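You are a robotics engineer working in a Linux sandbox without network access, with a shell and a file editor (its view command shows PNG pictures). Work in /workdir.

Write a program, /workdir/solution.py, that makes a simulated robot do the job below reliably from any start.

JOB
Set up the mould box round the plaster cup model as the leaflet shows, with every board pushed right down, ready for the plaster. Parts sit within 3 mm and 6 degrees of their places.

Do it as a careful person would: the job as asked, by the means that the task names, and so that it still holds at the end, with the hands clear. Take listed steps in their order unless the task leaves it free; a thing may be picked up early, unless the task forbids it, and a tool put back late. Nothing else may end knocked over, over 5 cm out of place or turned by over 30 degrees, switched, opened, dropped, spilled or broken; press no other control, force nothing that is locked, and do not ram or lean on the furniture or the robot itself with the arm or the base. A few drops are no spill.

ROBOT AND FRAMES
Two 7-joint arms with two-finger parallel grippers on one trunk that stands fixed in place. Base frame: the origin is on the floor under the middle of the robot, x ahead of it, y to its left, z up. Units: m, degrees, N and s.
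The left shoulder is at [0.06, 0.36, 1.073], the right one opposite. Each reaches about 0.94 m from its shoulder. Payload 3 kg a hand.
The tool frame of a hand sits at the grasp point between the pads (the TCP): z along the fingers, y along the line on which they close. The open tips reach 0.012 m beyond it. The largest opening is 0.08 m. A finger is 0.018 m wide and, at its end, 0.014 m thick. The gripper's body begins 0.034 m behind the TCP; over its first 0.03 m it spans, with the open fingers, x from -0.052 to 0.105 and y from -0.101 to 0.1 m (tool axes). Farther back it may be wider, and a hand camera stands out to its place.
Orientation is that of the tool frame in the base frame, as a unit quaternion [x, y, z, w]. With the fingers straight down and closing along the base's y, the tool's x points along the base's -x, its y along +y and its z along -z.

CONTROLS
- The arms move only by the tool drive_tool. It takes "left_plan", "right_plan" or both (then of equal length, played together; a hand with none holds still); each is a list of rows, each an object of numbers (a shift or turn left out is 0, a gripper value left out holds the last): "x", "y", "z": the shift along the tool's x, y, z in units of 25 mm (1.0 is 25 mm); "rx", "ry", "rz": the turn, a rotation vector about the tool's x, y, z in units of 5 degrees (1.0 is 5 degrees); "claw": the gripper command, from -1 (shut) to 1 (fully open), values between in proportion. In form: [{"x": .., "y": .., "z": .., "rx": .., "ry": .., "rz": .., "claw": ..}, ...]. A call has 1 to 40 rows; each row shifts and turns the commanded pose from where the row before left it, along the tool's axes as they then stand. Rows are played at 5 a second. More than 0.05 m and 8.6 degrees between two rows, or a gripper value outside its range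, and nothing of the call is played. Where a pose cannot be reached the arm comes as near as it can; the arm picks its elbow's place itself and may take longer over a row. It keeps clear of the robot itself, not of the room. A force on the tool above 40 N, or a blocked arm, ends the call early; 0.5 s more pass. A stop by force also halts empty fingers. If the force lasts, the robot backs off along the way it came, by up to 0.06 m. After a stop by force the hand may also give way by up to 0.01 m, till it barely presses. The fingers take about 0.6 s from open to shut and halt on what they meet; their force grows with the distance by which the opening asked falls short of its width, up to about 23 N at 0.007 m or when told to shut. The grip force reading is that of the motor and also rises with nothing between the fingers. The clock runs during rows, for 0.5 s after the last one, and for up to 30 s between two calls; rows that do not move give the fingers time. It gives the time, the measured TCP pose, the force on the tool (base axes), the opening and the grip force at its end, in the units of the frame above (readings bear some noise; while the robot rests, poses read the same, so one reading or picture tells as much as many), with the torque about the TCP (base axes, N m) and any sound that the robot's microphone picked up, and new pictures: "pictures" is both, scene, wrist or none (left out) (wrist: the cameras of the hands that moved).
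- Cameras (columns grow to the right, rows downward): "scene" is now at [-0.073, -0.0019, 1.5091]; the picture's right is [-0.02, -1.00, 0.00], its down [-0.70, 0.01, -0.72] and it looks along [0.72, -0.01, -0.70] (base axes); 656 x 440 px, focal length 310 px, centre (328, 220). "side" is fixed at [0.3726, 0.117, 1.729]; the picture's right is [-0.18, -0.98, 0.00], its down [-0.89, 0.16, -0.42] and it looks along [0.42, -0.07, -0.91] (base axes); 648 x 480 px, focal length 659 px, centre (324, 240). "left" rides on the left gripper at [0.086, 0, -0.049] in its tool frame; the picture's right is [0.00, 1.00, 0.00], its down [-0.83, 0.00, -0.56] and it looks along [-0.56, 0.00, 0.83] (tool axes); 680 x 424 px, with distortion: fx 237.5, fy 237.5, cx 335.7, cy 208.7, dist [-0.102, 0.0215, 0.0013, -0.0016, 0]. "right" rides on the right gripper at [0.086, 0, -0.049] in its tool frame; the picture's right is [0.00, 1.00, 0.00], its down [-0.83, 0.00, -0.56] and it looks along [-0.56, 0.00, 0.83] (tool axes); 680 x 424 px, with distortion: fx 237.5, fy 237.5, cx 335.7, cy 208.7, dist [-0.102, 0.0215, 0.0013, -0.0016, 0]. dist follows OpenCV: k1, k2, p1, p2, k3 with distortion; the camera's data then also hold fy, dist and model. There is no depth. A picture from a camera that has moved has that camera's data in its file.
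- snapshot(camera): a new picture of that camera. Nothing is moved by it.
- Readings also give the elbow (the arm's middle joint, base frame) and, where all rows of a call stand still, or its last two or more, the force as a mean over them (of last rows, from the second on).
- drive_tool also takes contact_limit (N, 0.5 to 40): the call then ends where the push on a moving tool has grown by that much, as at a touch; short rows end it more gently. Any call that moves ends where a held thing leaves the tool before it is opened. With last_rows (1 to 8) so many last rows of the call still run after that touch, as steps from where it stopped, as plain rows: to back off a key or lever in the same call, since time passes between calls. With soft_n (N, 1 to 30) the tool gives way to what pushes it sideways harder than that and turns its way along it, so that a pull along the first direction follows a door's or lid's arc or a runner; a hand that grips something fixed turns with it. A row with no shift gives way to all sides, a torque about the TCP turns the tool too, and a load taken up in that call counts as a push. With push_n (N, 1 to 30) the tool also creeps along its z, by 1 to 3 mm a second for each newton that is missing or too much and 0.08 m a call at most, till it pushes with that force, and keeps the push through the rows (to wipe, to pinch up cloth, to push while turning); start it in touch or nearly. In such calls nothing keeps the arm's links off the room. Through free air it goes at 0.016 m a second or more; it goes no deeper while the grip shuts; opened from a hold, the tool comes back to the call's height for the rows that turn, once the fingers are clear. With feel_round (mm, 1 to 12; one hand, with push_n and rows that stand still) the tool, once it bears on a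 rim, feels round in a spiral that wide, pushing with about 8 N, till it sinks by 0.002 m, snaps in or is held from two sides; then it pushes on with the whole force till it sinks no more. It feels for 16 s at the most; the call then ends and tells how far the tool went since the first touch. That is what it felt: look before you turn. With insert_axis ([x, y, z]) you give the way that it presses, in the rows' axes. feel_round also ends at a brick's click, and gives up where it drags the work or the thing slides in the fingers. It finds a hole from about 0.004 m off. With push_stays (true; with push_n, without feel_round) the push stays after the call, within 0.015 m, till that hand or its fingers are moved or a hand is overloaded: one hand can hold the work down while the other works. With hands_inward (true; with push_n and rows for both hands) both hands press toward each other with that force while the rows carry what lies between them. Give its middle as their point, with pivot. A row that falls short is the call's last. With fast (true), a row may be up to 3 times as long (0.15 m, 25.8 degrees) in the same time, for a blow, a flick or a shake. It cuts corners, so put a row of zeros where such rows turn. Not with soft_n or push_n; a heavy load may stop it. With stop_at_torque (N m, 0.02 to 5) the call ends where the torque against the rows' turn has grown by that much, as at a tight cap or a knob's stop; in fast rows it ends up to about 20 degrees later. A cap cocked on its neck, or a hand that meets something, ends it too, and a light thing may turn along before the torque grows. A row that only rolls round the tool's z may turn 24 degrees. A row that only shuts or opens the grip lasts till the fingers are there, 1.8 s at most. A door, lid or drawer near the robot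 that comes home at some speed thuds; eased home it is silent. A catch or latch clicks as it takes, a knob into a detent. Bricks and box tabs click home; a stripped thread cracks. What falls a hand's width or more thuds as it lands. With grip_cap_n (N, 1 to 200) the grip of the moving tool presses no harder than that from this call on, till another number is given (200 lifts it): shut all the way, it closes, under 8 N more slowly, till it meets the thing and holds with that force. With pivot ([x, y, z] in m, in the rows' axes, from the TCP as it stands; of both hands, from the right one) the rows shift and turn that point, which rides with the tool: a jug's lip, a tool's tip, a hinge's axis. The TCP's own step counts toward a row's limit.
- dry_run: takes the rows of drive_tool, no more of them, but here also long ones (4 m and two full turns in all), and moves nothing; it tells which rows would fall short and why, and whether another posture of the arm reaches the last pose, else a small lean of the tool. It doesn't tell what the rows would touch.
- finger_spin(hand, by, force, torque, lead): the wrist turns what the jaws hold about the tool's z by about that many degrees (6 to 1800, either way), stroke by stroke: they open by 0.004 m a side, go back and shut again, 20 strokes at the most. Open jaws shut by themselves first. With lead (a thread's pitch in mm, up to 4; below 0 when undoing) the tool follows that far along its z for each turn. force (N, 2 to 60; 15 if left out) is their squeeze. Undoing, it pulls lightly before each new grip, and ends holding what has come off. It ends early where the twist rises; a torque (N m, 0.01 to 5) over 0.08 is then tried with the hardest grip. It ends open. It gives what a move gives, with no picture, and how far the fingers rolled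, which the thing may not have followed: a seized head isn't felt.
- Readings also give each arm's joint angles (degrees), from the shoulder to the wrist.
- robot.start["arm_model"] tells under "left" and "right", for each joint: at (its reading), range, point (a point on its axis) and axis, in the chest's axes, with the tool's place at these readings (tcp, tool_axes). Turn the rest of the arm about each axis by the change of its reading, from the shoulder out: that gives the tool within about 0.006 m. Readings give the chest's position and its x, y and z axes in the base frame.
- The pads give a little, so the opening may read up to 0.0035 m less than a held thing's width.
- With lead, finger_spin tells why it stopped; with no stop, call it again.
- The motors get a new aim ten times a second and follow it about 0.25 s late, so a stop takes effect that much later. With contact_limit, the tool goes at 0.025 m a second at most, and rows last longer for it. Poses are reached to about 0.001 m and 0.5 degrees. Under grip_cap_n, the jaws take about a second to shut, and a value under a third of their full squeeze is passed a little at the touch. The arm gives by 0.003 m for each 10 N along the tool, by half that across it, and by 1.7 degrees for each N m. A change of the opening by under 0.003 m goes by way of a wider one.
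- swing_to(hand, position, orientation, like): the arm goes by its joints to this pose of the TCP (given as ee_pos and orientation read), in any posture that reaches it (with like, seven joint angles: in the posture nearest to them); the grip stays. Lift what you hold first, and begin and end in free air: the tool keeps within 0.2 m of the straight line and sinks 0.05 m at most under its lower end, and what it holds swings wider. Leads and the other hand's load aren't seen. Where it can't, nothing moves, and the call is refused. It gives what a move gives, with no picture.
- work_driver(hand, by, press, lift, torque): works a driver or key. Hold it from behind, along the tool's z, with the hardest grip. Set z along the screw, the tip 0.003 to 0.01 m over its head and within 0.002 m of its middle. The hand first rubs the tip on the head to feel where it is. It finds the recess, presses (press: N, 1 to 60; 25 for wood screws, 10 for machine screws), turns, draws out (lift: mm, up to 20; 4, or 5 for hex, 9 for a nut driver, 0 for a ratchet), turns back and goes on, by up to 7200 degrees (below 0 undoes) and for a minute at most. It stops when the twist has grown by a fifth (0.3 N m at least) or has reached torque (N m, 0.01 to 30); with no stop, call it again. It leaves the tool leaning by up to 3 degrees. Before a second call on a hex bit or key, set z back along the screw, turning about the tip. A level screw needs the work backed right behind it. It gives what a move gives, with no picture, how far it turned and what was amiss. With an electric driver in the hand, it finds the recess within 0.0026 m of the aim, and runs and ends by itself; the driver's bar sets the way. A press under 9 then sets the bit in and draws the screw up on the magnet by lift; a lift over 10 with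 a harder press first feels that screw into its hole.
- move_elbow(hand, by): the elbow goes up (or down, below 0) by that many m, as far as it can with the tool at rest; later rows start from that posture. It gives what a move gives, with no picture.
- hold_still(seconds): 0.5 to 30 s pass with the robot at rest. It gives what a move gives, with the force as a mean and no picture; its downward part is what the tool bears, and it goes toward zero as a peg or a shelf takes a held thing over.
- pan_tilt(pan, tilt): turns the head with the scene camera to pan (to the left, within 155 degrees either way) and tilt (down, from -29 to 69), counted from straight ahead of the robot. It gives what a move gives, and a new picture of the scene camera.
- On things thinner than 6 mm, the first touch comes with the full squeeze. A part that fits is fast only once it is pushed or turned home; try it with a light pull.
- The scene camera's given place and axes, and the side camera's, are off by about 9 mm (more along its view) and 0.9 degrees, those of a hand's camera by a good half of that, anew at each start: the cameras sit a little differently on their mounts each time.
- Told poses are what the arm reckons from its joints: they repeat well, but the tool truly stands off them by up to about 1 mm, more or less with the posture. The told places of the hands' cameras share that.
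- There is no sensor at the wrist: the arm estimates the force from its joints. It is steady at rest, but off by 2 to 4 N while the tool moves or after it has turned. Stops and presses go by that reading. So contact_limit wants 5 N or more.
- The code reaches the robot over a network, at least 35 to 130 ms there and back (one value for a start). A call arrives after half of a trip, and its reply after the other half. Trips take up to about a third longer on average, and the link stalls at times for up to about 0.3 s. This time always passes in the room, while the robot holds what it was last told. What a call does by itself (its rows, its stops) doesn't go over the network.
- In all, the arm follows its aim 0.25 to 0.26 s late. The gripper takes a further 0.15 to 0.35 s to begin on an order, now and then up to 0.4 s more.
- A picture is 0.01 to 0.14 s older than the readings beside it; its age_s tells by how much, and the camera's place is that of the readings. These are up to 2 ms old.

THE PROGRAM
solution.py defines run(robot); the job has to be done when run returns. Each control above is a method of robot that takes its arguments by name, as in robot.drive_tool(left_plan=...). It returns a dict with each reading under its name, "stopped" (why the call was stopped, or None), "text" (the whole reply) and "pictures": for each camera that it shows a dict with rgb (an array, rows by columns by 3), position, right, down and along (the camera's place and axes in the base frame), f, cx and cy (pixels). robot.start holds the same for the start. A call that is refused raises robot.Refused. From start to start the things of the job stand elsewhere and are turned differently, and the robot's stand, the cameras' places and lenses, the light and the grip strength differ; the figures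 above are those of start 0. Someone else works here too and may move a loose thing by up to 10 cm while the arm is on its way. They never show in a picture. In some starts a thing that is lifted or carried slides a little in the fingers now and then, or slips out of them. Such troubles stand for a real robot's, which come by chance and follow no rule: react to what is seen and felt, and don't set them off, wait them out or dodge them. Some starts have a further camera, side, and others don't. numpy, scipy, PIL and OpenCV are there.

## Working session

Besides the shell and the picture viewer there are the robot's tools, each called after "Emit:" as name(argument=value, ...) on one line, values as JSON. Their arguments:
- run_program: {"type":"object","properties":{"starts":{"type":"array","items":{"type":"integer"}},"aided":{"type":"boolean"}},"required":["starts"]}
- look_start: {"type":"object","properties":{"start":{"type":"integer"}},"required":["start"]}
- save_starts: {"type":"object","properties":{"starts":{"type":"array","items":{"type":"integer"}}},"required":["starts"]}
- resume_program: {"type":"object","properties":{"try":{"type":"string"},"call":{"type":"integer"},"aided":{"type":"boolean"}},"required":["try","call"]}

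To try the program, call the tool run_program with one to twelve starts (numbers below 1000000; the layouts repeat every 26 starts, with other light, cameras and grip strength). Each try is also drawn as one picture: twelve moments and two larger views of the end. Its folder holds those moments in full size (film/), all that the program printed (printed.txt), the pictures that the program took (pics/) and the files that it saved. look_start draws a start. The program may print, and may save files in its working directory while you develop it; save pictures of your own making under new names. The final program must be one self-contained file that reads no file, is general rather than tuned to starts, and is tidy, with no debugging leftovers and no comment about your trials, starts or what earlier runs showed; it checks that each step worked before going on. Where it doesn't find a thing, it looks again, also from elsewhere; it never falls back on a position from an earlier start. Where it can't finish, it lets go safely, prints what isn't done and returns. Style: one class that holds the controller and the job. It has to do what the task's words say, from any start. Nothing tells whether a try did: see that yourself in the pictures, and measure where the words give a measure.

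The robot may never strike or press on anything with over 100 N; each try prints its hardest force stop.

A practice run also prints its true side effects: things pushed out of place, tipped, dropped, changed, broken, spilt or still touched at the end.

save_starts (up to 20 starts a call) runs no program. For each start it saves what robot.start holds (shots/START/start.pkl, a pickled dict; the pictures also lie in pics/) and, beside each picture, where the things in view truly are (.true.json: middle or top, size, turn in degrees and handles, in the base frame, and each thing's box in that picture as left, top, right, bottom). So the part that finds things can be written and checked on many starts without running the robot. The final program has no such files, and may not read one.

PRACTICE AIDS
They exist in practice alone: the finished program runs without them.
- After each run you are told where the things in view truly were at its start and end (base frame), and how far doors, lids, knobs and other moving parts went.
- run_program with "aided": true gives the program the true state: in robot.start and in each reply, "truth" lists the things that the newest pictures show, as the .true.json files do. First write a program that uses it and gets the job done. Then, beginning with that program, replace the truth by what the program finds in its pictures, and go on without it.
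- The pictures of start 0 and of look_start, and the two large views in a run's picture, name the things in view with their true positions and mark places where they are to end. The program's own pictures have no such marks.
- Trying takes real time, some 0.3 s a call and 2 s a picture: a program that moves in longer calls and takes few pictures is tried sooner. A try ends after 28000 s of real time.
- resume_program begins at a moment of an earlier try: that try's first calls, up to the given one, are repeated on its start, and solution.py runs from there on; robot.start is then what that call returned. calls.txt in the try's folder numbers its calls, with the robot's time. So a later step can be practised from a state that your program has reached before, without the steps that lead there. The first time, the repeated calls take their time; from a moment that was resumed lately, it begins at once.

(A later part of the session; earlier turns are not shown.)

```bash
cd /workdir && cat src/a_head.py
```

```text
"""Set up the mould box round the plaster cup model, in the leaflet's order.

Lengths are in metres and angles in degrees. A pose is a 4 x 4 matrix in the base frame.
A part's own frame has its origin in the middle of its underside, with z up.
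"""
from collections import Counter
from functools import cache, partial
from itertools import combinations, product
from types import SimpleNamespace as Record

import cv2
import numpy as np
from scipy.ndimage import distance_transform_edt, gaussian_filter, map_coordinates
from scipy.optimize import least_squares
from scipy.spatial import ConvexHull, KDTree
from scipy.spatial.transform import Rotation

TABLE = 0.74
PLATE_HALF, PLATE_THICK = 0.09, 0.024
PLATE_TOP = TABLE + PLATE_THICK
GROOVE_AT, GROOVE_WIDTH, GROOVE_HALF, GROOVE_DEPTH = 0.0595, 0.0097, 0.0803, 0.005
PIN_AT, PIN_HEIGHT = 0.0375, 0.008
SPINDLE_RADIUS, SPINDLE_HEIGHT = 0.006, 0.034
BOARD_HALF, BOARD_THICK, BEVEL = 0.08, 0.009, 0.0007
RACK_HALF, RACK_FLOOR, RACK_HEIGHT, RACK_PITCH = 0.055, 0.006, 0.022, 0.037
LEAFLET_HEIGHT = 0.27
MAP_HALF, MAP_CELL = 0.48, 0.004

# Round parts: (radius, height) of their outline from the bottom up.
ROUND = {
    'key': [(0.0093, 0.0), (0.0093, 0.009), (0.0084, 0.0118), (0.0066, 0.0140), (0.0036, 0.0156), (0.001, 0.016)],
    'collar': [(0.0293, 0.0), (0.0293, 0.0112), (0.0285, 0.012)],
    'cup': [(0.027, 0.0), (0.0268, 0.012), (0.0255, 0.024), (0.0225, 0.036), (0.0175, 0.045)],
    'ring': [(0.0148, 0.0), (0.0148, 0.0092), (0.014, 0.010)],
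}
DISCS = ('collar', 'ring')
CUP_PIN = [(0.004, 0.045), (0.004, 0.051), (0.003, 0.052)]
# Boards: height, and their cuts as (place along the board, depth); a depth below 0 is cut from below.
BOARD = {
    'pale': (0.085, [(-GROOVE_AT, 0.0425), (GROOVE_AT, 0.0425)]),
    'dark': (0.085, [(-GROOVE_AT, -0.0425), (0.0, 0.008), (GROOVE_AT, -0.0425)]),
    'bar': (0.034, [(-GROOVE_AT, -0.004), (GROOVE_AT, -0.004)]),
}
NAMES = {'key': 'mould key', 'collar': 'pouring collar', 'cup': 'cup model', 'ring': 'foot ring',
         'pale': 'pale board', 'dark': 'dark board', 'bar': 'bridge bar'}
# The leaflet's steps: the part, its place on the plate (x toward the leaflet) and its turn there.
STEPS = [('key', (x * PIN_AT, y * PIN_AT, PLATE_THICK), 0.0) for x, y in product((1, -1), (-1, 1))] \
    + [('collar', (0.0, 0.0, PLATE_THICK), 0.0), ('cup', (0.0, 0.0, PLATE_THICK + 0.012), 0.0),
       ('ring', (0.0, 0.0, PLATE_THICK + 0.057), 0.0)] \
    + [('pale', (x * GROOVE_AT, 0.0, PLATE_THICK - GROOVE_DEPTH), 90.0) for x in (1, -1)] \
    + [('dark', (0.0, y * GROOVE_AT, PLATE_THICK - GROOVE_DEPTH), 0.0) for y in (1, -1)] \
    + [('bar', (0.0, 0.0, PLATE_THICK - GROOVE_DEPTH + 0.073), 90.0)]
# The heights over its seat from which and to which a part is lowered past each rim that it may catch on.
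GATES = {'key': [(0.014, -0.004)], 'collar': [(0.04, -0.004)], 'cup': [(0.028, -0.004)], 'ring': [(0.013, -0.004)],
         'pale': [(0.011, -0.003)], 'dark': [(0.091, 0.047), (0.047, 0.0365)], 'bar': [(0.018, -0.003)]}
# How a thing is held: its width, and the height of the fingertips above its underside.
HOLD = {'key': (0.0186, 0.002), 'collar': (0.0586, 0.002), 'cup': (0.054, 0.008), 'ring': (0.0296, 0.002),
        'pale': (BOARD_THICK, 0.062), 'dark': (BOARD_THICK, 0.062), 'bar': (BOARD_THICK, 0.0195),
        'spindle': (2 * SPINDLE_RADIUS, 0.019), 'cup top': (0.049, 0.029)}
GRIP_ALONG = {'pale': (0.0, -0.018, 0.018, -0.036, 0.036), 'dark': (-0.009, 0.009, -0.018, 0.018, -0.036, 0.036),
              'bar': (0.0, -0.018, 0.018, -0.036, 0.036, -0.054, 0.054, -0.07, 0.07)}

# How well a pixel matches a material. Its red and its blue are logarithms of their ratio to its green,
# and its light is its brightest channel, all counted from the colour of the table.
MATERIALS = {
    'table': lambda red, blue, light: ramp(light, 0.35, 0.5) * band(red, -0.1, 0.13, 0.05) * band(blue, -0.18, 0.14, 0.06),
    'plate': lambda red, blue, light: ramp(red, -0.08, -0.18) * band(blue, -0.3, 0.17, 0.1),
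    'key': lambda red, blue, light: ramp(blue, -0.3, -0.6) * ramp(red + 0.3 * blue, 0.12, 0.04) * ramp(light, 0.3, 0.45),
    'brass': lambda red, blue, light: ramp(blue, -0.15, -0.4) * ramp(red + 0.3 * blue, 0.14, 0.06) * ramp(light, 0.3, 0.45),
    'collar': lambda red, blue, light: ramp(blue, 0.15, 0.3) * ramp(red, -0.05, -0.15),
    'cup': lambda red, blue, light: ramp(light, 0.35, 0.5) * band(red, -0.09, 0.15, 0.06) * band(blue, -0.33, 0.17, 0.1),
    'ring': lambda red, blue, light: ramp(light, 0.7, 0.4) * band(red, -0.14, 0.2 + ramp(light, 0.26, 0.0), 0.07)
    * band(blue, -0.21 - 3.0 * ramp(light, 0.26, 0.0), 0.25, 0.1),
    'black': lambda red, blue, light: MATERIALS['ring'](red, blue, 0.5 * light) * ramp(light, 0.65, 0.12),
    'pale': lambda red, blue, light: band(red, 0.045, 0.37, 0.06) * ramp(blue, -0.06, -0.13) * ramp(light - red, 0.0, 0.2),
    'dark': lambda red, blue, light: band(red, 0.16, 0.78, 0.15) * ramp(light, 0.8, 0.62) * ramp(blue + 2.6 * red, -0.15, 0.05),
    'pale top': lambda red, blue, light: band(red, 0.04, 0.22, 0.06) * band(blue, -0.5, -0.08, 0.07) * ramp(light, 0.7, 0.9),
    'dark top': lambda red, blue, light: band(red, 0.26, 0.6, 0.14) * band(light, 0.33, 0.68, 0.12) * ramp(blue, -0.9, -0.7),
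    'bar': lambda red, blue, light: ramp(red, 0.6, 0.8) * ramp(light, 0.15, 0.28),
}

HANDS = ('left', 'right')
OTHER = {'left': 'right', 'right': 'left'}
WRIST_BACK, WRIST_OFFSET, ARM_LENGTH = 0.207, 0.088, 0.719
TURN_MIDDLE, TURN_RANGE = {'left': -45.0, 'right': 45.0}, 150.0
OPEN, TIP = 0.08, 0.012
HIGH, HOVER, EASY_REACH, HANDS_APART = 1.05, 0.06, 0.778, 0.3
OVER_ALL = PLATE_TOP + 0.095
# Where to try next, in a part's own x and y, when it has come down on a rim.
HOPS = 0.0011 * np.array([(0, 0), (0, 0), (1, 0), (-1, 0), (0, 1), (0, -1), (2, 0), (-2, 0)])


class Stuck(Exception):
    """The job can't go on."""


def pose(place=(0.0, 0.0, 0.0), yaw=0.0, pitch=0.0):
    """A frame at this place, turned about the vertical and then about its own y."""
    cy, sy, cp, sp = np.cos(np.radians(yaw)), np.sin(np.radians(yaw)), np.cos(np.radians(pitch)), np.sin(np.radians(pitch))
    return np.array([[cy * cp, -sy, cy * sp, place[0]], [sy * cp, cy, sy * sp, place[1]],
                     [-sp, 0.0, cp, place[2]], [0.0, 0.0, 0.0, 1.0]])


def hand_pose(place, yaw=0.0, tilt=0.0):
    """Fingers down, the camera looking toward yaw; a tilt above 0 leans the fingertips that way."""
    return pose(place, yaw, 180.0 - tilt)


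def rigid(place, matrix):
    out = np.eye(4)
    out[:3, :3], out[:3, 3] = matrix, place
    return out


def nudge(step):
    """The frame for a shift (first three numbers) and a rotation vector (last three)."""
    return rigid(step[:3], Rotation.from_rotvec(step[3:]).as_matrix())


def inverse(frame):
    return rigid(-frame[:3, :3].T @ frame[:3, 3], frame[:3, :3].T)


def apply(frame, points):
    return np.asarray(points) @ frame[:3, :3].T + frame[:3, 3]


def shifted(frame, shift):
    return rigid(frame[:3, 3] + shift, frame[:3, :3])


def raised(frame, height):
    return shifted(frame, (0.0, 0.0, height))


def gap(first, second):
    """The level distance between two frames."""
    return np.linalg.norm(first[:2, 3] - second[:2, 3])


def yaw_of(frame):
    return np.degrees(np.arctan2(-frame[0, 1], frame[1, 1]))


def wrap(angle, period=360.0):
    return (angle + period / 2) % period - period / 2


def heading(angle):
    return np.array([np.cos(np.radians(angle)), np.sin(np.radians(angle)), 0.0])


def unit(vectors):
    return vectors / np.maximum(np.linalg.norm(vectors, axis=-1, keepdims=True), 1e-12)


def ramp(value, zero, one):
    return np.clip((value - zero) / (one - zero), 0.0, 1.0)


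def band(value, low, high, soft):
    return ramp(value, low - soft / 2, low + soft / 2) * ramp(value, high + soft / 2, high - soft / 2)


def corners(low, high):
    return np.array(list(product(*zip(low, high))))


def finger_boxes(opening):
    """Both fingers as boxes (low corner, high corner) in the tool frame."""
    half = opening / 2
    steps = [(0.0092, 0.0, 0.0145, -0.008, 0.012), (0.0095, 0.006, 0.020, -0.018, -0.008),
             (0.0105, 0.003, 0.027, -0.036, -0.018)]
    boxes = []
    for wide, inner, outer, top, tip in steps:
        boxes.append(((-wide, half + inner, top), (wide, half + outer, tip)))
        boxes.append(((-wide, -half - outer, top), (wide, -half - inner, tip)))
    return boxes


def body_boxes():
    """The gripper's body, its camera and the wrist as boxes in the tool frame."""
    return [((-0.022, -0.102, -0.06), (0.022, 0.102, -0.034)), ((-0.033, -0.104, -0.13), (0.033, 0.104, -0.06)),
            ((-0.054, -0.02, -0.10), (-0.02, 0.02, -0.04)), ((0.072, -0.018, -0.09), (0.113, 0.018, -0.055)),
            ((0.083, -0.018, -0.06), (0.10, 0.018, -0.043)), ((0.03, -0.01, -0.10), (0.08, 0.01, -0.062)),
            ((-0.06, -0.09, -0.28), (0.06, 0.09, -0.11))]


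def part_boxes(kind):
    """A part as boxes in its own frame."""
    if kind == 'plate':
        return [((-PLATE_HALF, -PLATE_HALF, 0.0), (PLATE_HALF, PLATE_HALF, PLATE_THICK))]
    if kind == 'slot':
        return [((-RACK_HALF, -RACK_PITCH / 2, -RACK_FLOOR), (RACK_HALF, RACK_PITCH / 2, RACK_HEIGHT - RACK_FLOOR))]
    if kind == 'spindle':
        return [((-SPINDLE_RADIUS, -SPINDLE_RADIUS, 0.0), (SPINDLE_RADIUS, SPINDLE_RADIUS, SPINDLE_HEIGHT))]
    if kind in ROUND:
        rings = ROUND[kind] + (CUP_PIN if kind == 'cup' else [])
        return [((-r, -r, z0), (r, r, z1)) for (r, z0), (_, z1) in zip(rings, rings[1:]) if z1 > z0]
    height, cuts = BOARD[kind]
    spans, start = [], -BOARD_HALF
    for at, depth in cuts:
        spans.append((start, at - GROOVE_WIDTH / 2, 0.0, height))
        start = at + GROOVE_WIDTH / 2
        spans.append((at - GROOVE_WIDTH / 2, start, max(0.0, -depth), height - max(0.0, depth)))
    spans.append((start, BOARD_HALF, 0.0, height))
    return [((x0, -BOARD_THICK / 2, z0), (x1, BOARD_THICK / 2, z1)) for x0, x1, z0, z1 in spans]


def box_skin(low, high, cell=0.004):
    """Points all over a box's faces."""
    axes = [np.linspace(a, b, int((b - a) / cell) + 2) for a, b in zip(low, high)]
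    points = np.stack(np.meshgrid(*axes), -1).reshape(-1, 3)
    return points[((points == low) | (points == high)).any(1)]


@cache
def part_skin(kind):
    """Points all over a part, in its own frame."""
    if kind == 'plate':
        return np.vstack([box_skin((-PLATE_HALF, -PLATE_HALF, PLATE_THICK / 2), (PLATE_HALF, PLATE_HALF, PLATE_THICK), 0.006)]
                         + [round_skin([(0.003, PIN_HEIGHT)], 6) + (x, y, PLATE_THICK) for x, y in product((-PIN_AT, PIN_AT), repeat=2)])
    if kind == 'slot':
        return box_skin(*part_boxes(kind)[0], 0.006)
    if kind == 'spindle':
        return round_skin([(SPINDLE_RADIUS, z) for z in np.linspace(0.0, SPINDLE_HEIGHT, 8)], 12)
    if kind in BOARD:
        return box_skin((-BOARD_HALF, -BOARD_THICK / 2, 0.0), (BOARD_HALF, BOARD_THICK / 2, BOARD[kind][0]), 0.006)
    radii, heights = np.transpose(ROUND[kind] + (CUP_PIN if kind == 'cup' else []))
    return round_skin([(np.interp(z, heights, radii), z) for z in np.linspace(0.0, heights[-1], int(heights[-1] / 0.003) + 2)], 32)


def hull_samples(kind, count, random):
    """Points strewn over a part's hull, counted from its middle, their normals scaled by area, and that middle."""
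    skin = part_skin(kind)
    middle = (skin.min(0) + skin.max(0)) / 2
    hull = ConvexHull(skin - middle)
    triangles = hull.points[hull.simplices]
    areas = np.linalg.norm(np.cross(*(triangles[:, 1:] - triangles[:, :1]).transpose(1, 0, 2)), axis=1)
    chosen = np.searchsorted(np.cumsum(areas), (np.arange(count) + 0.5) / count * areas.sum())
    points = (random.dirichlet(np.ones(3), count)[..., None] * triangles[chosen]).sum(1)
    return points, hull.equations[chosen, :3] * hull.area / count, middle


def distance(points, boxes):
    """The least distance from the points to the boxes; below 0 where a point is inside one."""
    if not len(points):
        return np.inf
    low, high = np.array(boxes).transpose(1, 0, 2)[:, :, None]
    beyond = np.maximum(low - points, points - high)
    return float((np.linalg.norm(np.maximum(beyond, 0.0), axis=-1) + np.minimum(beyond.max(-1), 0.0)).min())


def grip_pose(kind, tilt, along=0.0):
    """The hand's pose in the frame of the thing that it holds, with the pads' lowest part on the thing."""
    frame = hand_pose((0.0, 0.0, 0.0), 0.0, tilt)
    touch, corner = apply(frame, [(0.005 * np.clip(tilt / 30.0, -1, 1), 0.0, TIP), (0.009 * np.sign(tilt), 0.0, TIP)])
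    return shifted(frame, (along - touch[0], 0.0, HOLD[kind][1] - corner[2]))


def fallen_grips(kind):
    """Ways to take a part however it lies, each as (cost, pose, held, width, way).

    The hand has the pose, in the part's frame, as the fingers shut on that width, and held once the part hangs in them.
    It comes and goes along the way, in its own axes.
    """
    ahead = np.array([0.0, 0.0, 1.0])
    if kind in ROUND:
        for yaw, tilt in product(range(0, 360, 20), (0, 15, -20, -45)):
            grip = pose(yaw=yaw) @ grip_pose(kind, tilt)
            yield 0.02 * abs(tilt), grip, grip, HOLD[kind][0], ahead
        return
    height, cuts = BOARD[kind]
    # The fingers pinch an edge. Where it lies low they come rolled, one over it and one under, and lever the board up.
    for edge, tilt, roll, yaw in product((0, 90, 180, 270), (0, -25, 25, -45, 45), (0, -20, 20, -35, 35, -50, 50, -60, 60), (0, 180)):
        half, out = (BOARD_HALF, height / 2) if edge % 180 == 0 else (height / 2, BOARD_HALF)
        depth, side = min(0.017 + 0.00015 * abs(roll), 1.3 * out), np.sign(roll)
        width = depth * np.sin(np.radians(abs(roll))) + BOARD_THICK * np.cos(np.radians(roll))
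        for along in np.linspace(0.012 - half, half - 0.012, 1 + 2 * int(half / 0.02)):
            tips = pose((0.0, 0.0, height / 2), 0.0, edge) @ pose((along, 0.0, out)) @ hand_pose((0, 0, 0), yaw, tilt) @ pose((0.0, 0.0, depth))
            rolled = nudge((0.0, side * BOARD_THICK / 2, 0.0, np.radians(roll), 0.0, 0.0)) @ pose((0.0, -side * width / 2, -TIP))
            yield 0.04 * abs(roll) + 0.015 * abs(tilt) + 10.0 * abs(along), tips @ rolled, tips @ pose((0.0, 0.0, -TIP)), width, ahead
    # The fingers' corners span a board that lies flat, from the end of a cut to the far edge.
    for (at, depth), face, yaw in product((cuts[0], cuts[-1]), (-1, 1), (0, 180)):
        tilt = 45.0 * np.sign(at) * (-1 if yaw == 0 else 1)
        corner = pose((at, 0.0, (height - depth) / 2)) @ nudge((0.0, 0.0, 0.0, face * np.pi / 2, 0.0, 0.0)) @ hand_pose((0, 0, 0), yaw, tilt)
        grip = corner @ pose((-0.009 * np.sign(tilt), 0.0, -TIP))
        yield 3.0, grip, grip, height - abs(depth), unit(np.array([np.sign(tilt), 0.0, 1.0]))


def stances(kind):
    """The ways in which a part can stand, as (cost, its frame over the middle of the spot), the right way up first."""
    for cost, pitch in ((0.0, 0.0), (3.0, 90.0), (3.0, -90.0), (5.0, 180.0))[:4 if kind in BOARD else 1]:
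        points = apply(pose(pitch=pitch), part_skin(kind))
        yield cost, pose(-np.r_[(points.min(0) + points.max(0))[:2] / 2, points[:, 2].min()], 0.0, pitch)


def lowest(frame, boxes):
    return min(apply(frame, corners(*box))[:, 2].min() for box in boxes)


def between_pads(held):
    """A part's frame in the tool's, once the pads have squared it."""
    frame = pose((held[0, 3], 0.0, held[2, 3]), 0.0, np.degrees(np.arctan2(held[0, 2], held[2, 2])))
    return frame if held[1, 1] > 0.0 else frame @ pose(yaw=180.0)


def first_hit(eye, points, solids, margin):
    """At what share of the way from the eye to each point it meets one of the solids, each a frame with its boxes."""
    out = np.full(len(points), np.inf)
    for frame, boxes in solids:
        back = inverse(frame)
        start = apply(back, eye)
        way = apply(back, points) - start
        way[np.abs(way) < 1e-9] = 1e-9
        for low, high in boxes:
            a, b = (np.array(low) - margin - start) / way, (np.array(high) + margin - start) / way
            enter, leave = np.minimum(a, b).max(1), np.maximum(a, b).min(1)
            out = np.where((enter < leave) & (leave > 0.0), np.minimum(out, enter), out)
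    return out


def hidden(eye, points, solids, margin):
    return first_hit(eye, points, solids, margin) < 1.0


def plate_edges(eye):
    """Points on the edges of the plate's top, their direction, the side that looks brighter, and no creases."""
    rows = []
    beside = np.r_[np.linspace(-0.05, 0.05, 26), -0.077, -0.073, -0.069, 0.069, 0.073, 0.077]
    for quarter in range(4):
        turn = pose((0.0, 0.0, PLATE_THICK), 90.0 * quarter)
        edge = [(GROOVE_AT + side * GROOVE_WIDTH / 2, y, side) for side in (-1, 1) for y in beside]
        edge += [(GROOVE_HALF, side * GROOVE_AT + y, 1) for side in (-1, 1) for y in (-0.002, 0.0, 0.002)]
        if eye @ turn[:3, 0] < PLATE_HALF:
            edge += [(PLATE_HALF, y, 1) for y in np.linspace(-0.085, 0.085, 30)]
        edge = np.array(edge)
        rows.append((apply(turn, edge * (1, 1, 0)), np.tile(turn[:3, 1], (len(edge), 1)), edge[:, 2:] * turn[:3, 0],
                     np.zeros(len(edge), bool)))
    return [np.concatenate(column) for column in zip(*rows)]


def round_skin(rings, count=90):
    angle = np.linspace(0, 2 * np.pi, count, endpoint=False)
    return np.vstack([np.c_[r * np.cos(angle), r * np.sin(angle), np.full(count, z)] for r, z in rings])


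def round_edges(rings, eye, count=48):
    """Points on the outline of a round body as seen from the eye, their direction, the way out, and no creases."""
    skin = round_skin(rings)
    along = unit(skin.mean(0) - eye)
    across = unit(np.cross(along, (0.31, 0.53, 0.79)))
    flat = (skin - eye) @ np.c_[across, np.cross(along, across)] / ((skin - eye) @ along)[:, None]
    order = cv2.convexHull((flat * 1000).astype(np.float32), returnPoints=False)[:, 0]
    order = np.r_[order, order[0]]
    run = np.r_[0, np.cumsum(np.linalg.norm(np.diff(flat[order], axis=0), axis=1))]
    at = (np.arange(count) + 0.5) / count * run[-1]
    points = np.stack([np.interp(at, run, skin[order, axis]) for axis in range(3)], 1)
    tangents = unit(np.diff(skin[order], axis=0))[np.searchsorted(run, at) - 1]
    return points, tangents, points - skin.mean(0), np.zeros(count, bool)


def board_edges(kind, eye):
    """Points on the edges of a board as seen from the eye, their direction, the way out, and which are creases."""
    height, cuts = BOARD[kind]
    x, y, z = np.eye(3)
    half = GROOVE_WIDTH / 2
    rims = [(side * BOARD_HALF * x, side * BOARD_HALF * x + height * z, side * x) for side in (-1, 1)]
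    knees = []
    for level, up in ((height, 1), (0.0, -1)):
        mine = [(at, abs(depth)) for at, depth in cuts if depth * up > 0]
        stops = [-BOARD_HALF] + [at + side * half for at, _ in mine for side in (-1, 1)] + [BOARD_HALF]
        for a, b in zip(stops[::2], stops[1::2]):
            rims.append((a * x + level * z, b * x + level * z, up * z))
            knees += [(a * x + level * z, -x, up * z), (b * x + level * z, x, up * z)]
        for (at, depth), side in product(mine, (-1, 1)):
            mouth = (at + side * half) * x + level * z
            rims.append((mouth, mouth - up * depth * z, -side * x))
    edges = [(a + side * BOARD_THICK / 2 * y, b + side * BOARD_THICK / 2 * y, face, side * y)
             for a, b, face in rims for side in (-1, 1)]
    edges += [(knee - BOARD_THICK / 2 * y, knee + BOARD_THICK / 2 * y, first, second) for knee, first, second in knees]
    rows = []
    for a, b, first, second in edges:
        facing = unit(eye - a) @ np.c_[first, second]
        crease = facing.min() > 0.08 and (b - a)[0] == 0.0
        if facing.max() < 0.0 or (facing.min() > 0.0 and not crease):
            continue
        length = np.linalg.norm(b - a)
        count = max(7, int(length / 0.004))
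        spare = min(0.002, length / 3)
        points = a + np.linspace(spare, length - spare, count)[:, None] * unit(b - a)
        out = unit(np.cross(b - a, points - eye))
        out *= np.sign(out @ (first + second))[:, None]
        inset = (first + second) / 2 if crease else np.where((out @ first > out @ second)[:, None], second, first)
        rows.append((points - BEVEL * inset, np.tile(unit(b - a), (count, 1)), out, np.full(count, crease)))
    points, tangents, outward, creases = (np.concatenate(column) for column in zip(*rows))
    shown = ~hidden(eye, points + 0.0012 * np.where(creases[:, None], unit(eye - points), outward), [(np.eye(4), part_boxes(kind))], -0.0003)
    return points[shown], tangents[shown], outward[shown], creases[shown]


def shape_of(kind, screens, offset=np.eye(4)):
    """What to look for of a thing: its edges, the material inside them, and the solids that may hide them."""
    if kind == 'plate':
        edges, material = plate_edges, None
    elif kind == 'cup':
        edges, material = partial(round_edges, CUP_PIN), 'brass'
    elif kind == 'cup body':
        edges, material = partial(round_edges, ROUND['cup']), 'cup'
    else:
        edges, material = partial(board_edges, kind) if kind in BOARD else partial(round_edges, ROUND[kind]), kind
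    return Record(edges=edges, material=material, screens=screens, offset=offset)
```

```bash
cd /workdir && cat src/b_motion.py
```

```text
class MouldBox:
    """The controller of the two arms, and the job."""

    def __init__(self, robot):
        self.robot = robot
        self.reading = dict(robot.start)
        chest = rigid(robot.start['chest position'], np.array(robot.start['chest axes']).T)
        self.shoulder = {hand: apply(chest, robot.start['arm_model'][hand]['point'][1]) for hand in HANDS}
        self.home = {hand: hand_pose((place[0] + 0.36, place[1] * 1.06, HIGH + 0.02)) for hand, place in self.shoulder.items()}
        self.aim = {hand: self.tool(hand) for hand in HANDS}
        self.told_mount = {hand: inverse(self.tool(hand)) @ self.told_camera(robot.start['pictures'][hand])
                           for hand in HANDS}
        self.mount = dict(self.told_mount)
        self.white = {}
        self.random = np.random.default_rng(0)
        self.plate = None
        self.leaflet = None
        self.backdrop = None
        self.rack = []
        self.clutter = np.zeros((0, 3))
        self.loose = []
        self.refused = []
        self.active = None
        self.load = None
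        self.cramped = set()
        self.rescues = 0
        self.steps = [Record(kind=kind, seat=pose(place, yaw), done=False, source=None, tries=0, slips=0, proud=0.0)
                      for kind, place, yaw in STEPS]

    # ------------------------------------------------------------------ moving

    def call(self, control, **arguments):
        reply = getattr(self.robot, control)(**arguments)
        self.reading.update(reply)
        return reply

    def tool(self, hand):
        """The measured pose of a hand."""
        return rigid(self.reading[hand + '_ee_pos'], Rotation.from_quat(self.reading[hand + '_orientation']).as_matrix())

    def opening(self, hand):
        return self.reading[hand + '_opening']

    def force(self, hand):
        return np.array(self.reading[hand + '_ft_force'])

    def azimuth(self, hand, place):
        return np.degrees(np.arctan2(place[1] - self.shoulder[hand][1], place[0] - self.shoulder[hand][0]))

    def wrist_turn(self, hand, frame):
        """The hand's yaw counted from the way the arm points, on the side to which the wrist can turn."""
        return wrap(yaw_of(frame) - self.azimuth(hand, frame[:3, 3]) - TURN_MIDDLE[hand]) + TURN_MIDDLE[hand]

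    def slack(self, hand, frame):
        """How far the arm is from being stretched at this pose."""
        way = frame[:3, 3] - WRIST_BACK * frame[:3, 2] - self.shoulder[hand]
        along = way @ frame[:3, 2]
        return ARM_LENGTH - np.hypot(along, np.sqrt(max(way @ way - along ** 2, 0.0)) - WRIST_OFFSET)

    def between(self, hand, start, goal, step=0.04, turn=8.0):
        """The poses of a straight move, which turns the way round that the wrist allows."""
        yaws = [self.wrist_turn(hand, end) + self.azimuth(hand, end[:3, 3]) for end in (start, goal)]
        leans = [pose(yaw=-yaw)[:3, :3] @ end[:3, :3] for yaw, end in zip(yaws, (start, goal))]
        lean = Rotation.from_matrix(leans[0].T @ leans[1]).as_rotvec()
        shift = goal[:3, 3] - start[:3, 3]
        angle = abs(yaws[1] - yaws[0]) + np.degrees(np.linalg.norm(lean))
        count = int(np.ceil(max(np.linalg.norm(shift) / step, angle / turn, 1.0)))
        return [pose(start[:3, 3] + t * shift, yaws[0] + t * (yaws[1] - yaws[0]))
                @ rigid((0, 0, 0), leans[0] @ Rotation.from_rotvec(t * lean).as_matrix())
                for t in np.arange(1, count + 1) / count]

    @staticmethod
    def rows(start, path):
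        out = []
        for here, there in zip([start] + path, path):
            step = inverse(here) @ there
            turn = Rotation.from_matrix(step[:3, :3]).as_rotvec(degrees=True)
            out.append(dict(zip(('x', 'y', 'z', 'rx', 'ry', 'rz'), map(float, np.r_[step[:3, 3] / 0.025, turn / 5.0]))))
        return out

    def move(self, hand, *goals, step=0.04, turn=8.0, rest=1, opening=None, **options):
        """Go through these poses. Returns why the move was stopped, or None."""
        path = []
        for goal in goals:
            path += self.between(hand, path[-1] if path else self.aim[hand], goal, step, turn)
        path += [goals[-1]] * rest
        rows = self.rows(self.aim[hand], path)
        if opening is not None:
            rows[0]['claw'] = float(np.clip(2 * opening / OPEN - 1, -1, 1))
        for first in range(0, len(rows), 40):
            try:
                stopped = self.call('drive_tool', **{hand + '_plan': rows[first:first + 40]}, **options)['stopped']
            except self.robot.Refused as refusal:
                stopped = f'refused: {refusal}'
            if stopped:
                self.aim[hand] = self.tool(hand)
                return stopped
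        self.aim[hand] = goals[-1]
        return None

    def miss(self, hand, goal, point=(0.0, 0.0, 0.0)):
        """What the hand lacks to be at the goal, in base axes: the shift of a point that it carries, and the turn."""
        tool = self.tool(hand)
        return apply(goal, point) - apply(tool, point), Rotation.from_matrix(goal[:3, :3] @ tool[:3, :3].T).as_rotvec(degrees=True)

    def settle(self, hand, goal, point=(0.0, 0.0, 0.0), near=0.0006, square=0.35, tries=4):
        """In free air, take out what is left of the error, on those axes where it is over half a step of the arm."""
        for _ in range(tries):
            turn = self.miss(hand, goal)[1]
            turn = turn * (np.abs(turn) > square)
            shift = self.miss(hand, goal, np.multiply(point, not turn.any()))[0]
            shift = shift * (np.abs(shift) > near)
            if not (shift.any() or turn.any()):
                break
            self.aim[hand] = rigid(goal[:3, 3] - shift, Rotation.from_rotvec(-turn, degrees=True).as_matrix() @ goal[:3, :3])
            self.move(hand, goal)

    def go(self, hand, *goals, **options):
        """A move through free air. Returns whether the hand has arrived."""
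        if self.move(hand, *goals, **options):
            return False
        self.settle(hand, goals[-1], near=0.002, square=1.0, tries=2)
        shift, turn = self.miss(hand, goals[-1])
        return np.linalg.norm(shift) < 0.005 and np.linalg.norm(turn) < 2.5

    def set_fingers(self, hand, opening):
        self.call('drive_tool', **{hand + '_plan': [{'claw': float(np.clip(2 * opening / OPEN - 1, -1, 1))}]})

    def within_reach(self, hand, frame, spare=0.025):
        """This pose, drawn in toward the shoulder as far as is needed."""
        while self.slack(hand, frame) < spare:
            frame = shifted(frame, -0.005 * heading(self.azimuth(hand, frame[:3, 3])))
        return frame

    def park(self, hand):
        """Take a hand up and back to its own side."""
        here, home = self.aim[hand], self.home[hand]
        if np.linalg.norm(here[:3, 3] - home[:3, 3]) > 0.01:
            self.go(hand, self.within_reach(hand, raised(here, max(0.0, HIGH - here[2, 3])), 0.005), home, step=0.048)
```

```bash
cd /workdir && cat src/c_vision.py
```

```text
    # ------------------------------------------------------------------ cameras

    @staticmethod
    def told_camera(picture):
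        axes = Rotation.from_matrix(np.c_[picture['right'], picture['down'], picture['along']]).as_matrix()
        return rigid(picture['position'], axes)

    def make_view(self, camera, picture):
        view = Record(camera=camera, rgb=picture['rgb'], told=self.told_camera(picture),
                      focal=np.array([picture['f'], picture.get('fy', picture['f'])]),
                      centre=np.array([picture['cx'], picture['cy']]),
                      dist=np.array(picture.get('dist', np.zeros(5)), float), tool=None, colours={})
        if camera in HANDS:
            view.tool, view.opening = self.tool(camera), self.opening(camera)
        return view

    def look(self, camera):
        return self.make_view(camera, self.call('snapshot', camera=camera)['pictures'][camera])

    def camera_pose(self, view):
        return view.told if view.tool is None else view.tool @ self.mount[view.camera]

    def eye(self, view):
        return self.camera_pose(view)[:3, 3]

    def project(self, view, points, camera=None):
        """Pixels of base-frame points; what is behind or far beside the camera lands outside the picture."""
        local = apply(inverse(self.camera_pose(view) if camera is None else camera), points)
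        depth = np.maximum(local[..., 2], 1e-6)
        x, y = np.clip(local[..., 0] / depth, -3, 3), np.clip(local[..., 1] / depth, -3, 3)
        k1, k2, p1, p2, k3 = view.dist
        r2 = x * x + y * y
        gain = 1 + r2 * (k1 + r2 * (k2 + r2 * k3))
        bent = np.stack([x * gain + 2 * p1 * x * y + p2 * (r2 + 2 * x * x),
                         y * gain + p1 * (r2 + 2 * y * y) + 2 * p2 * x * y], -1)
        return bent * view.focal + view.centre

    def rays(self, view, pixels):
        """Unit directions in the base frame through these pixels."""
        lens = np.array([[view.focal[0], 0, view.centre[0]], [0, view.focal[1], view.centre[1]], [0, 0, 1]])
        flat = cv2.undistortPointsIter(np.array(pixels, float).reshape(-1, 1, 2), lens, view.dist, None, None,
                                       (cv2.TERM_CRITERIA_COUNT, 30, 0))[:, 0]
        return unit(np.c_[flat, np.ones(len(flat))]) @ self.camera_pose(view)[:3, :3].T

    def clear_pixels(self, view, bodies=()):
        """1 where the picture shows the room, 0 on the hand itself and on these clouds of points."""
        mask = np.ones(view.rgb.shape[:2], np.float32)
        if view.tool is not None:
            bodies = [*bodies] + [apply(view.tool, box_skin(np.array(low) - 0.003, np.array(high) + 0.003, 0.01))
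                                  for low, high in finger_boxes(view.opening) + body_boxes()[:1]]
        for body in bodies:
            ahead = apply(inverse(self.camera_pose(view)), body)
            body = body[np.hypot(*ahead[:, :2].T) < 2.6 * ahead[:, 2]]
            if len(body):
                cv2.fillConvexPoly(mask, cv2.convexHull(self.project(view, body).round().astype(np.int32)), 0.0)
        return mask

    @staticmethod
    def grid(middle, half, cell, height):
        """Points of a level square, as rows along y and columns along x."""
        steps = np.arange(-round(half / cell), round(half / cell) + 1) * cell
        x, y = np.meshgrid(middle[0] + steps, middle[1] + steps)
        return np.stack([x, y, np.full_like(x, height)], -1)

    def sample(self, view, points, *images):
        """The images' values where these gridded points appear; 0 outside the picture."""
        pixels = self.project(view, points).astype(np.float32)
        return [cv2.remap(image, pixels[..., 0], pixels[..., 1], cv2.INTER_LINEAR) for image in images]

    def measure_white(self, view, middle):
        """The table's colour in this camera, against which the others are judged."""
        pixels, = self.sample(view, self.grid(middle, 0.2, 0.005, TABLE), view.rgb.astype(np.float32))
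        pixels = pixels[pixels.sum(-1) > 0]
        bright = pixels[pixels.min(1) > 0.75 * np.percentile(pixels.min(1), 90)]
        return np.median(bright, axis=0)

    def colour(self, view, name):
        """How much each pixel looks like the named material, from 0 to 1."""
        if name not in view.colours:
            rgb = cv2.GaussianBlur(view.rgb.astype(np.float32), (0, 0), 0.7) / self.white[view.camera].astype(np.float32)
            red, _, blue = np.moveaxis(np.log((rgb + 0.04) / (rgb[..., 1:2] + 0.04)), -1, 0)
            # Where the red channel is at its limit, a warm colour is redder than it reads.
            red += ramp(view.rgb[..., 0], 245.0, 253.0) * np.maximum(np.minimum(-0.6 * blue, 0.13) - red, 0.0)
            view.colours[name] = MATERIALS[name](red, blue, rgb.max(-1)).astype(np.float32)
        return view.colours[name]

    # ------------------------------------------------------------------ fitting models to pictures

    def find_edges(self, view, edges, solids, reach, material):
        """Look across each model edge for the picture's: (which are in view, how plain each is, pixels, normals).

        With a material, the edge is one at which that material ends or has a crease; without, one that gets brighter.
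        """
        points, tangents, outward, creases = edges
        pixels = self.project(view, points)
        along = unit(self.project(view, points + 1e-4 * tangents) - pixels)
        normal = np.c_[along[:, 1], -along[:, 0]]
        normal *= np.sign(((self.project(view, points + 1e-4 * unit(outward)) - pixels) * normal).sum(1))[:, None]
        steps = np.arange(-reach - 2.0, reach + 2.01, 0.5)
        spots = pixels[:, None, None] + steps[:, None, None] * normal[:, None, None] \
            + np.array([-1.0, 0.0, 1.0])[:, None] * along[:, None, None]

        def across(image):
            return map_coordinates(image, (spots[..., 1], spots[..., 0]), order=1, mode='nearest').mean(2)

        smooth = cv2.GaussianBlur(view.rgb.astype(np.float32), (0, 0), 0.8)
        profile = np.stack([across(smooth[..., channel]) for channel in range(3)], -1)
        slope = (profile[:, 2:] - profile[:, :-2]) / (profile.mean((1, 2))[:, None, None] + 20.0)
        slope = gaussian_filter(slope, (0, 1.0, 0), mode='nearest')[:, 3:-3]
        if material is None:
            strength = slope.mean(-1)
            score = np.sqrt(np.maximum(strength, 0.0))
        else:
            strength = np.linalg.norm(slope, axis=-1) / np.sqrt(3)
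            match = across(self.colour(view, material))
            inner, outer = match[:, :-8], match[:, 8:]
            score = np.sqrt(strength) * np.where(creases[:, None], 0.4 + 0.4 * np.maximum(inner, outer),
                                                 (0.4 + 0.6 * inner) * (1.0 - 0.6 * outer))
        steps = steps[4:-4]
        peak = (strength[:, 1:-1] >= strength[:, 2:]) & (strength[:, 1:-1] > strength[:, :-2])
        score = score[:, 1:-1] * peak * (1.0 - 0.5 * (steps[1:-1] / reach) ** 2)
        each, best = np.arange(len(points)), score.argmax(1) + 1
        before, top, after = (strength[each, best + side] for side in (-1, 0, 1))
        offset = steps[best] + 0.25 * (before - after) / np.minimum(before - 2 * top + after, -1e-9)
        size = np.array(view.rgb.shape[1::-1])
        hand = [(view.tool, finger_boxes(view.opening) + body_boxes()[:1])]
        seen = ((pixels > 4) & (pixels < size - 5)).all(1) & ~hidden(self.eye(view), points, hand + solids, 0.001)
        plain = score.max(1) * (seen & (score.max(1) > 0.05) & (top > 0.012))
        return seen, plain, pixels + offset[:, None] * normal, normal

    def fit(self, views, place, shapes, spread, reaches, mounts=None):
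        """Fit a model to the pictures.

        place(numbers) is the model's pose, and mounts(numbers) the camera's pose on the hand if that is sought too.
        spread tells how far the numbers may be from 0. Returns them, the share of the edges in view that fit,
        and how plain those are that run across the model's length.
        """
        spread = np.array(spread)
        numbers = np.zeros(len(spread))
        for reach in reaches:
            found, marks = [], []
            for view, shape in product(views, shapes):
                frame = place(numbers) @ shape.offset
                points, tangents, outward, creases = shape.edges(apply(inverse(frame), self.eye(view)))
                edges = apply(frame, points), tangents @ frame[:3, :3].T, outward @ frame[:3, :3].T, creases
                seen, plain, pixels, normal = self.find_edges(view, edges, shape.screens, reach, shape.material)
                good = plain > 0
                found.append((view, apply(shape.offset, points[good]), pixels[good], normal[good]))
                marks.append(np.c_[plain, np.abs(tangents[:, 0]) < 0.5][seen])

            def errors(scaled):
                frame = place(scaled * spread)
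                mount = mounts and mounts(scaled * spread)
                return np.concatenate([
                    ((self.project(view, apply(frame, points), None if mount is None else view.tool @ mount) - pixels)
                     * normal).sum(1) for view, points, pixels, normal in found])

            scale = max(0.5, reach / 5)

            def softened(scaled):
                error = errors(scaled) / scale
                return np.r_[np.sign(error) * np.sqrt(np.log1p(error ** 2)), scaled]

            numbers = least_squares(softened, numbers / spread, max_nfev=25).x * spread
            if mounts:
                self.mount[views[0].camera] = mounts(numbers)
        close = np.abs(errors(numbers / spread)) < 1.0
        plain, crosswise = np.vstack(marks).T
        return Record(numbers=numbers, frame=place(numbers), count=int(close.sum()), share=close.sum() / max(len(plain), 1),
                      ends=(plain * crosswise)[plain > 0][close].sum() / max(crosswise.sum(), 8))

    # ------------------------------------------------------------------ the plate

    def spot_plate(self, view):
        """Where a green square of the plate's size lies on the table in a far view, or None."""
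        cell, middle = 0.006, np.array([0.65, 0.0, TABLE])
        points = self.grid(middle, 0.7, cell, PLATE_TOP)
        self.white[view.camera] = np.median(view.rgb[view.rgb.min(-1) > np.percentile(view.rgb.min(-1), 80)], axis=0)
        green, = self.sample(view, points, self.colour(view, 'plate'))
        best = (0.35, None)
        for yaw in range(0, 90, 10):
            far = np.abs(apply(pose(yaw=-yaw), self.grid((0, 0), 0.18, cell, 0.0))).max(-1)
            inside, around = far < PLATE_HALF, (far > PLATE_HALF + 0.015) & (far < PLATE_HALF + 0.045)
            score = cv2.filter2D(green, -1, (inside / inside.sum() - around / around.sum()).astype(np.float32))
            if score.max() > best[0]:
                best = (score.max(), pose(points.reshape(-1, 3)[score.argmax()] - (0, 0, PLATE_THICK), yaw))
        return best[1]

    def search_plate(self, view, guess, span, yaws, lifts=(0.0,)):
        """The pose near the guess at which the plate's edges best meet those of the picture."""
        cell = 0.001
        green = self.colour(view, 'plate')
        shade = np.log(cv2.GaussianBlur(view.rgb[..., 1].astype(np.float32), (0, 0), 0.7) + 15.0)
        near_green = cv2.dilate(cv2.GaussianBlur(green, (0, 0), 1.0), np.ones((5, 5))) * self.clear_pixels(view)
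        points, _, outward, _ = plate_edges(apply(inverse(guess), self.eye(view)))
        seen = ~hidden(self.eye(view), apply(guess, points), self.solids(), 0.001)
        best = (-np.inf, guess)
        for lift in lifts:
            level = self.grid(guess[:3, 3], span + 0.13, cell, guess[2, 3] + PLATE_THICK + lift)
            flat, weight = self.sample(view, level, shade, near_green)
            slopes = np.gradient(cv2.GaussianBlur(flat, (0, 0), 1.0))[::-1]
            damp = cv2.erode(weight, np.ones((2, 2))) / (np.hypot(*slopes) + 0.04)
            slopes = [cv2.GaussianBlur(slope * damp, (0, 0), 1.0) for slope in slopes]
            for yaw in yaws:
                turn = pose(yaw=yaw_of(guess) + yaw)
                column, row = (apply(turn, points[seen])[:, :2] / cell + 130).round().astype(int).T
                score = 0.0
                for slope, lean in zip(slopes, apply(turn, outward[seen]).T):
                    kernel = np.zeros((261, 261), np.float32)
                    np.add.at(kernel, (row, column), lean)
                    score = score + cv2.matchTemplate(slope, kernel, cv2.TM_CCORR)
                if score.max() > best[0]:
                    row, column = np.unravel_index(score.argmax(), score.shape)
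                    best = (score.max(), shifted(turn, level[row + 130, column + 130] - (0, 0, PLATE_THICK)))
        return best[1]

    def fit_plate(self, view, guess, held=()):
        """Fit the plate together with the boards that stand in it."""
        self.plate = guess
        shapes = [shape_of('plate', self.solids() + list(held))]
        shapes += [shape_of(step.kind, self.solids(step) + list(held) + [(guess, part_boxes('plate'))], step.seat)
                   for step in self.steps if step.done and step.kind in BOARD]
        return self.fit([view], lambda n: shifted(guess, n[:3]) @ pose(yaw=n[3]), shapes, (0.01, 0.01, 0.0003, 3.0), (4, 2.5, 2))

    def follow_plate(self, view, held=()):
        """Bring the plate's pose up to date from one picture. Returns whether it was seen."""
        before = self.plate
        for span, yaws in ((0.0, ()), (0.02, np.arange(-6, 6.1, 2)), (0.13, np.arange(-45, 45, 3))):
            self.plate = before
            fit = self.fit_plate(view, self.search_plate(view, before, span, yaws) if span else before, held)
            if fit.share > 0.62 and fit.count > 50:
                self.plate = fit.frame
                return True
        self.plate = before
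        return False

    def calibrate(self, views):
        """Find how a hand's camera truly sits, from its views of the plate. Returns whether they all agree."""
        hand = views[0].camera
        told, start = self.told_mount[hand], self.plate
        shapes, sightings = [shape_of('plate', self.solids())], []
        for view in views:
            rough = self.search_plate(view, start, 0.05, np.arange(-4.5, 4.6, 1.5), np.arange(-0.03, 0.031, 0.005))
            fit = self.fit([view], lambda n: rough @ nudge(n), shapes, (0.01, 0.01, 0.01, 0.02, 0.02, 0.05), (5, 3, 2))
            if fit.share < 0.5 or fit.count < 80:
                return False
            sightings.append((view, inverse(view.tool @ told) @ fit.frame))
        marks = corners((-0.07, -0.07, PLATE_THICK), (0.07, 0.07, PLATE_THICK))

        def plate(n):
            return shifted(pose((*start[:2, 3], TABLE), yaw_of(start) + n[3]), n[:3])

        def errors(n):
            gaps = [apply(view.tool @ told @ nudge(n[4:]) @ seen, marks) - apply(plate(n), marks) for view, seen in sightings]
            return np.r_[np.ravel(gaps) / 0.001, n[2] / 0.0005, n[4:] / 0.01]

        first = least_squares(errors, np.zeros(10), loss='soft_l1', x_scale=0.01).x
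        self.mount[hand] = told @ nudge(first[4:])
        fit = self.fit(views, lambda n: plate(np.r_[first[:2] + n[:2], n[2], first[3] + n[3]]),
                       shapes, (0.01, 0.01, 0.0001, 3.0) + (0.01,) * 6, (4, 2.5, 2),
                       mounts=lambda n: told @ nudge(first[4:] + n[4:]))
        self.plate = fit.frame
        return fit.share > 0.7 and all(gap(self.fit_plate(view, fit.frame).frame, fit.frame) < 0.001 for view in views)
```

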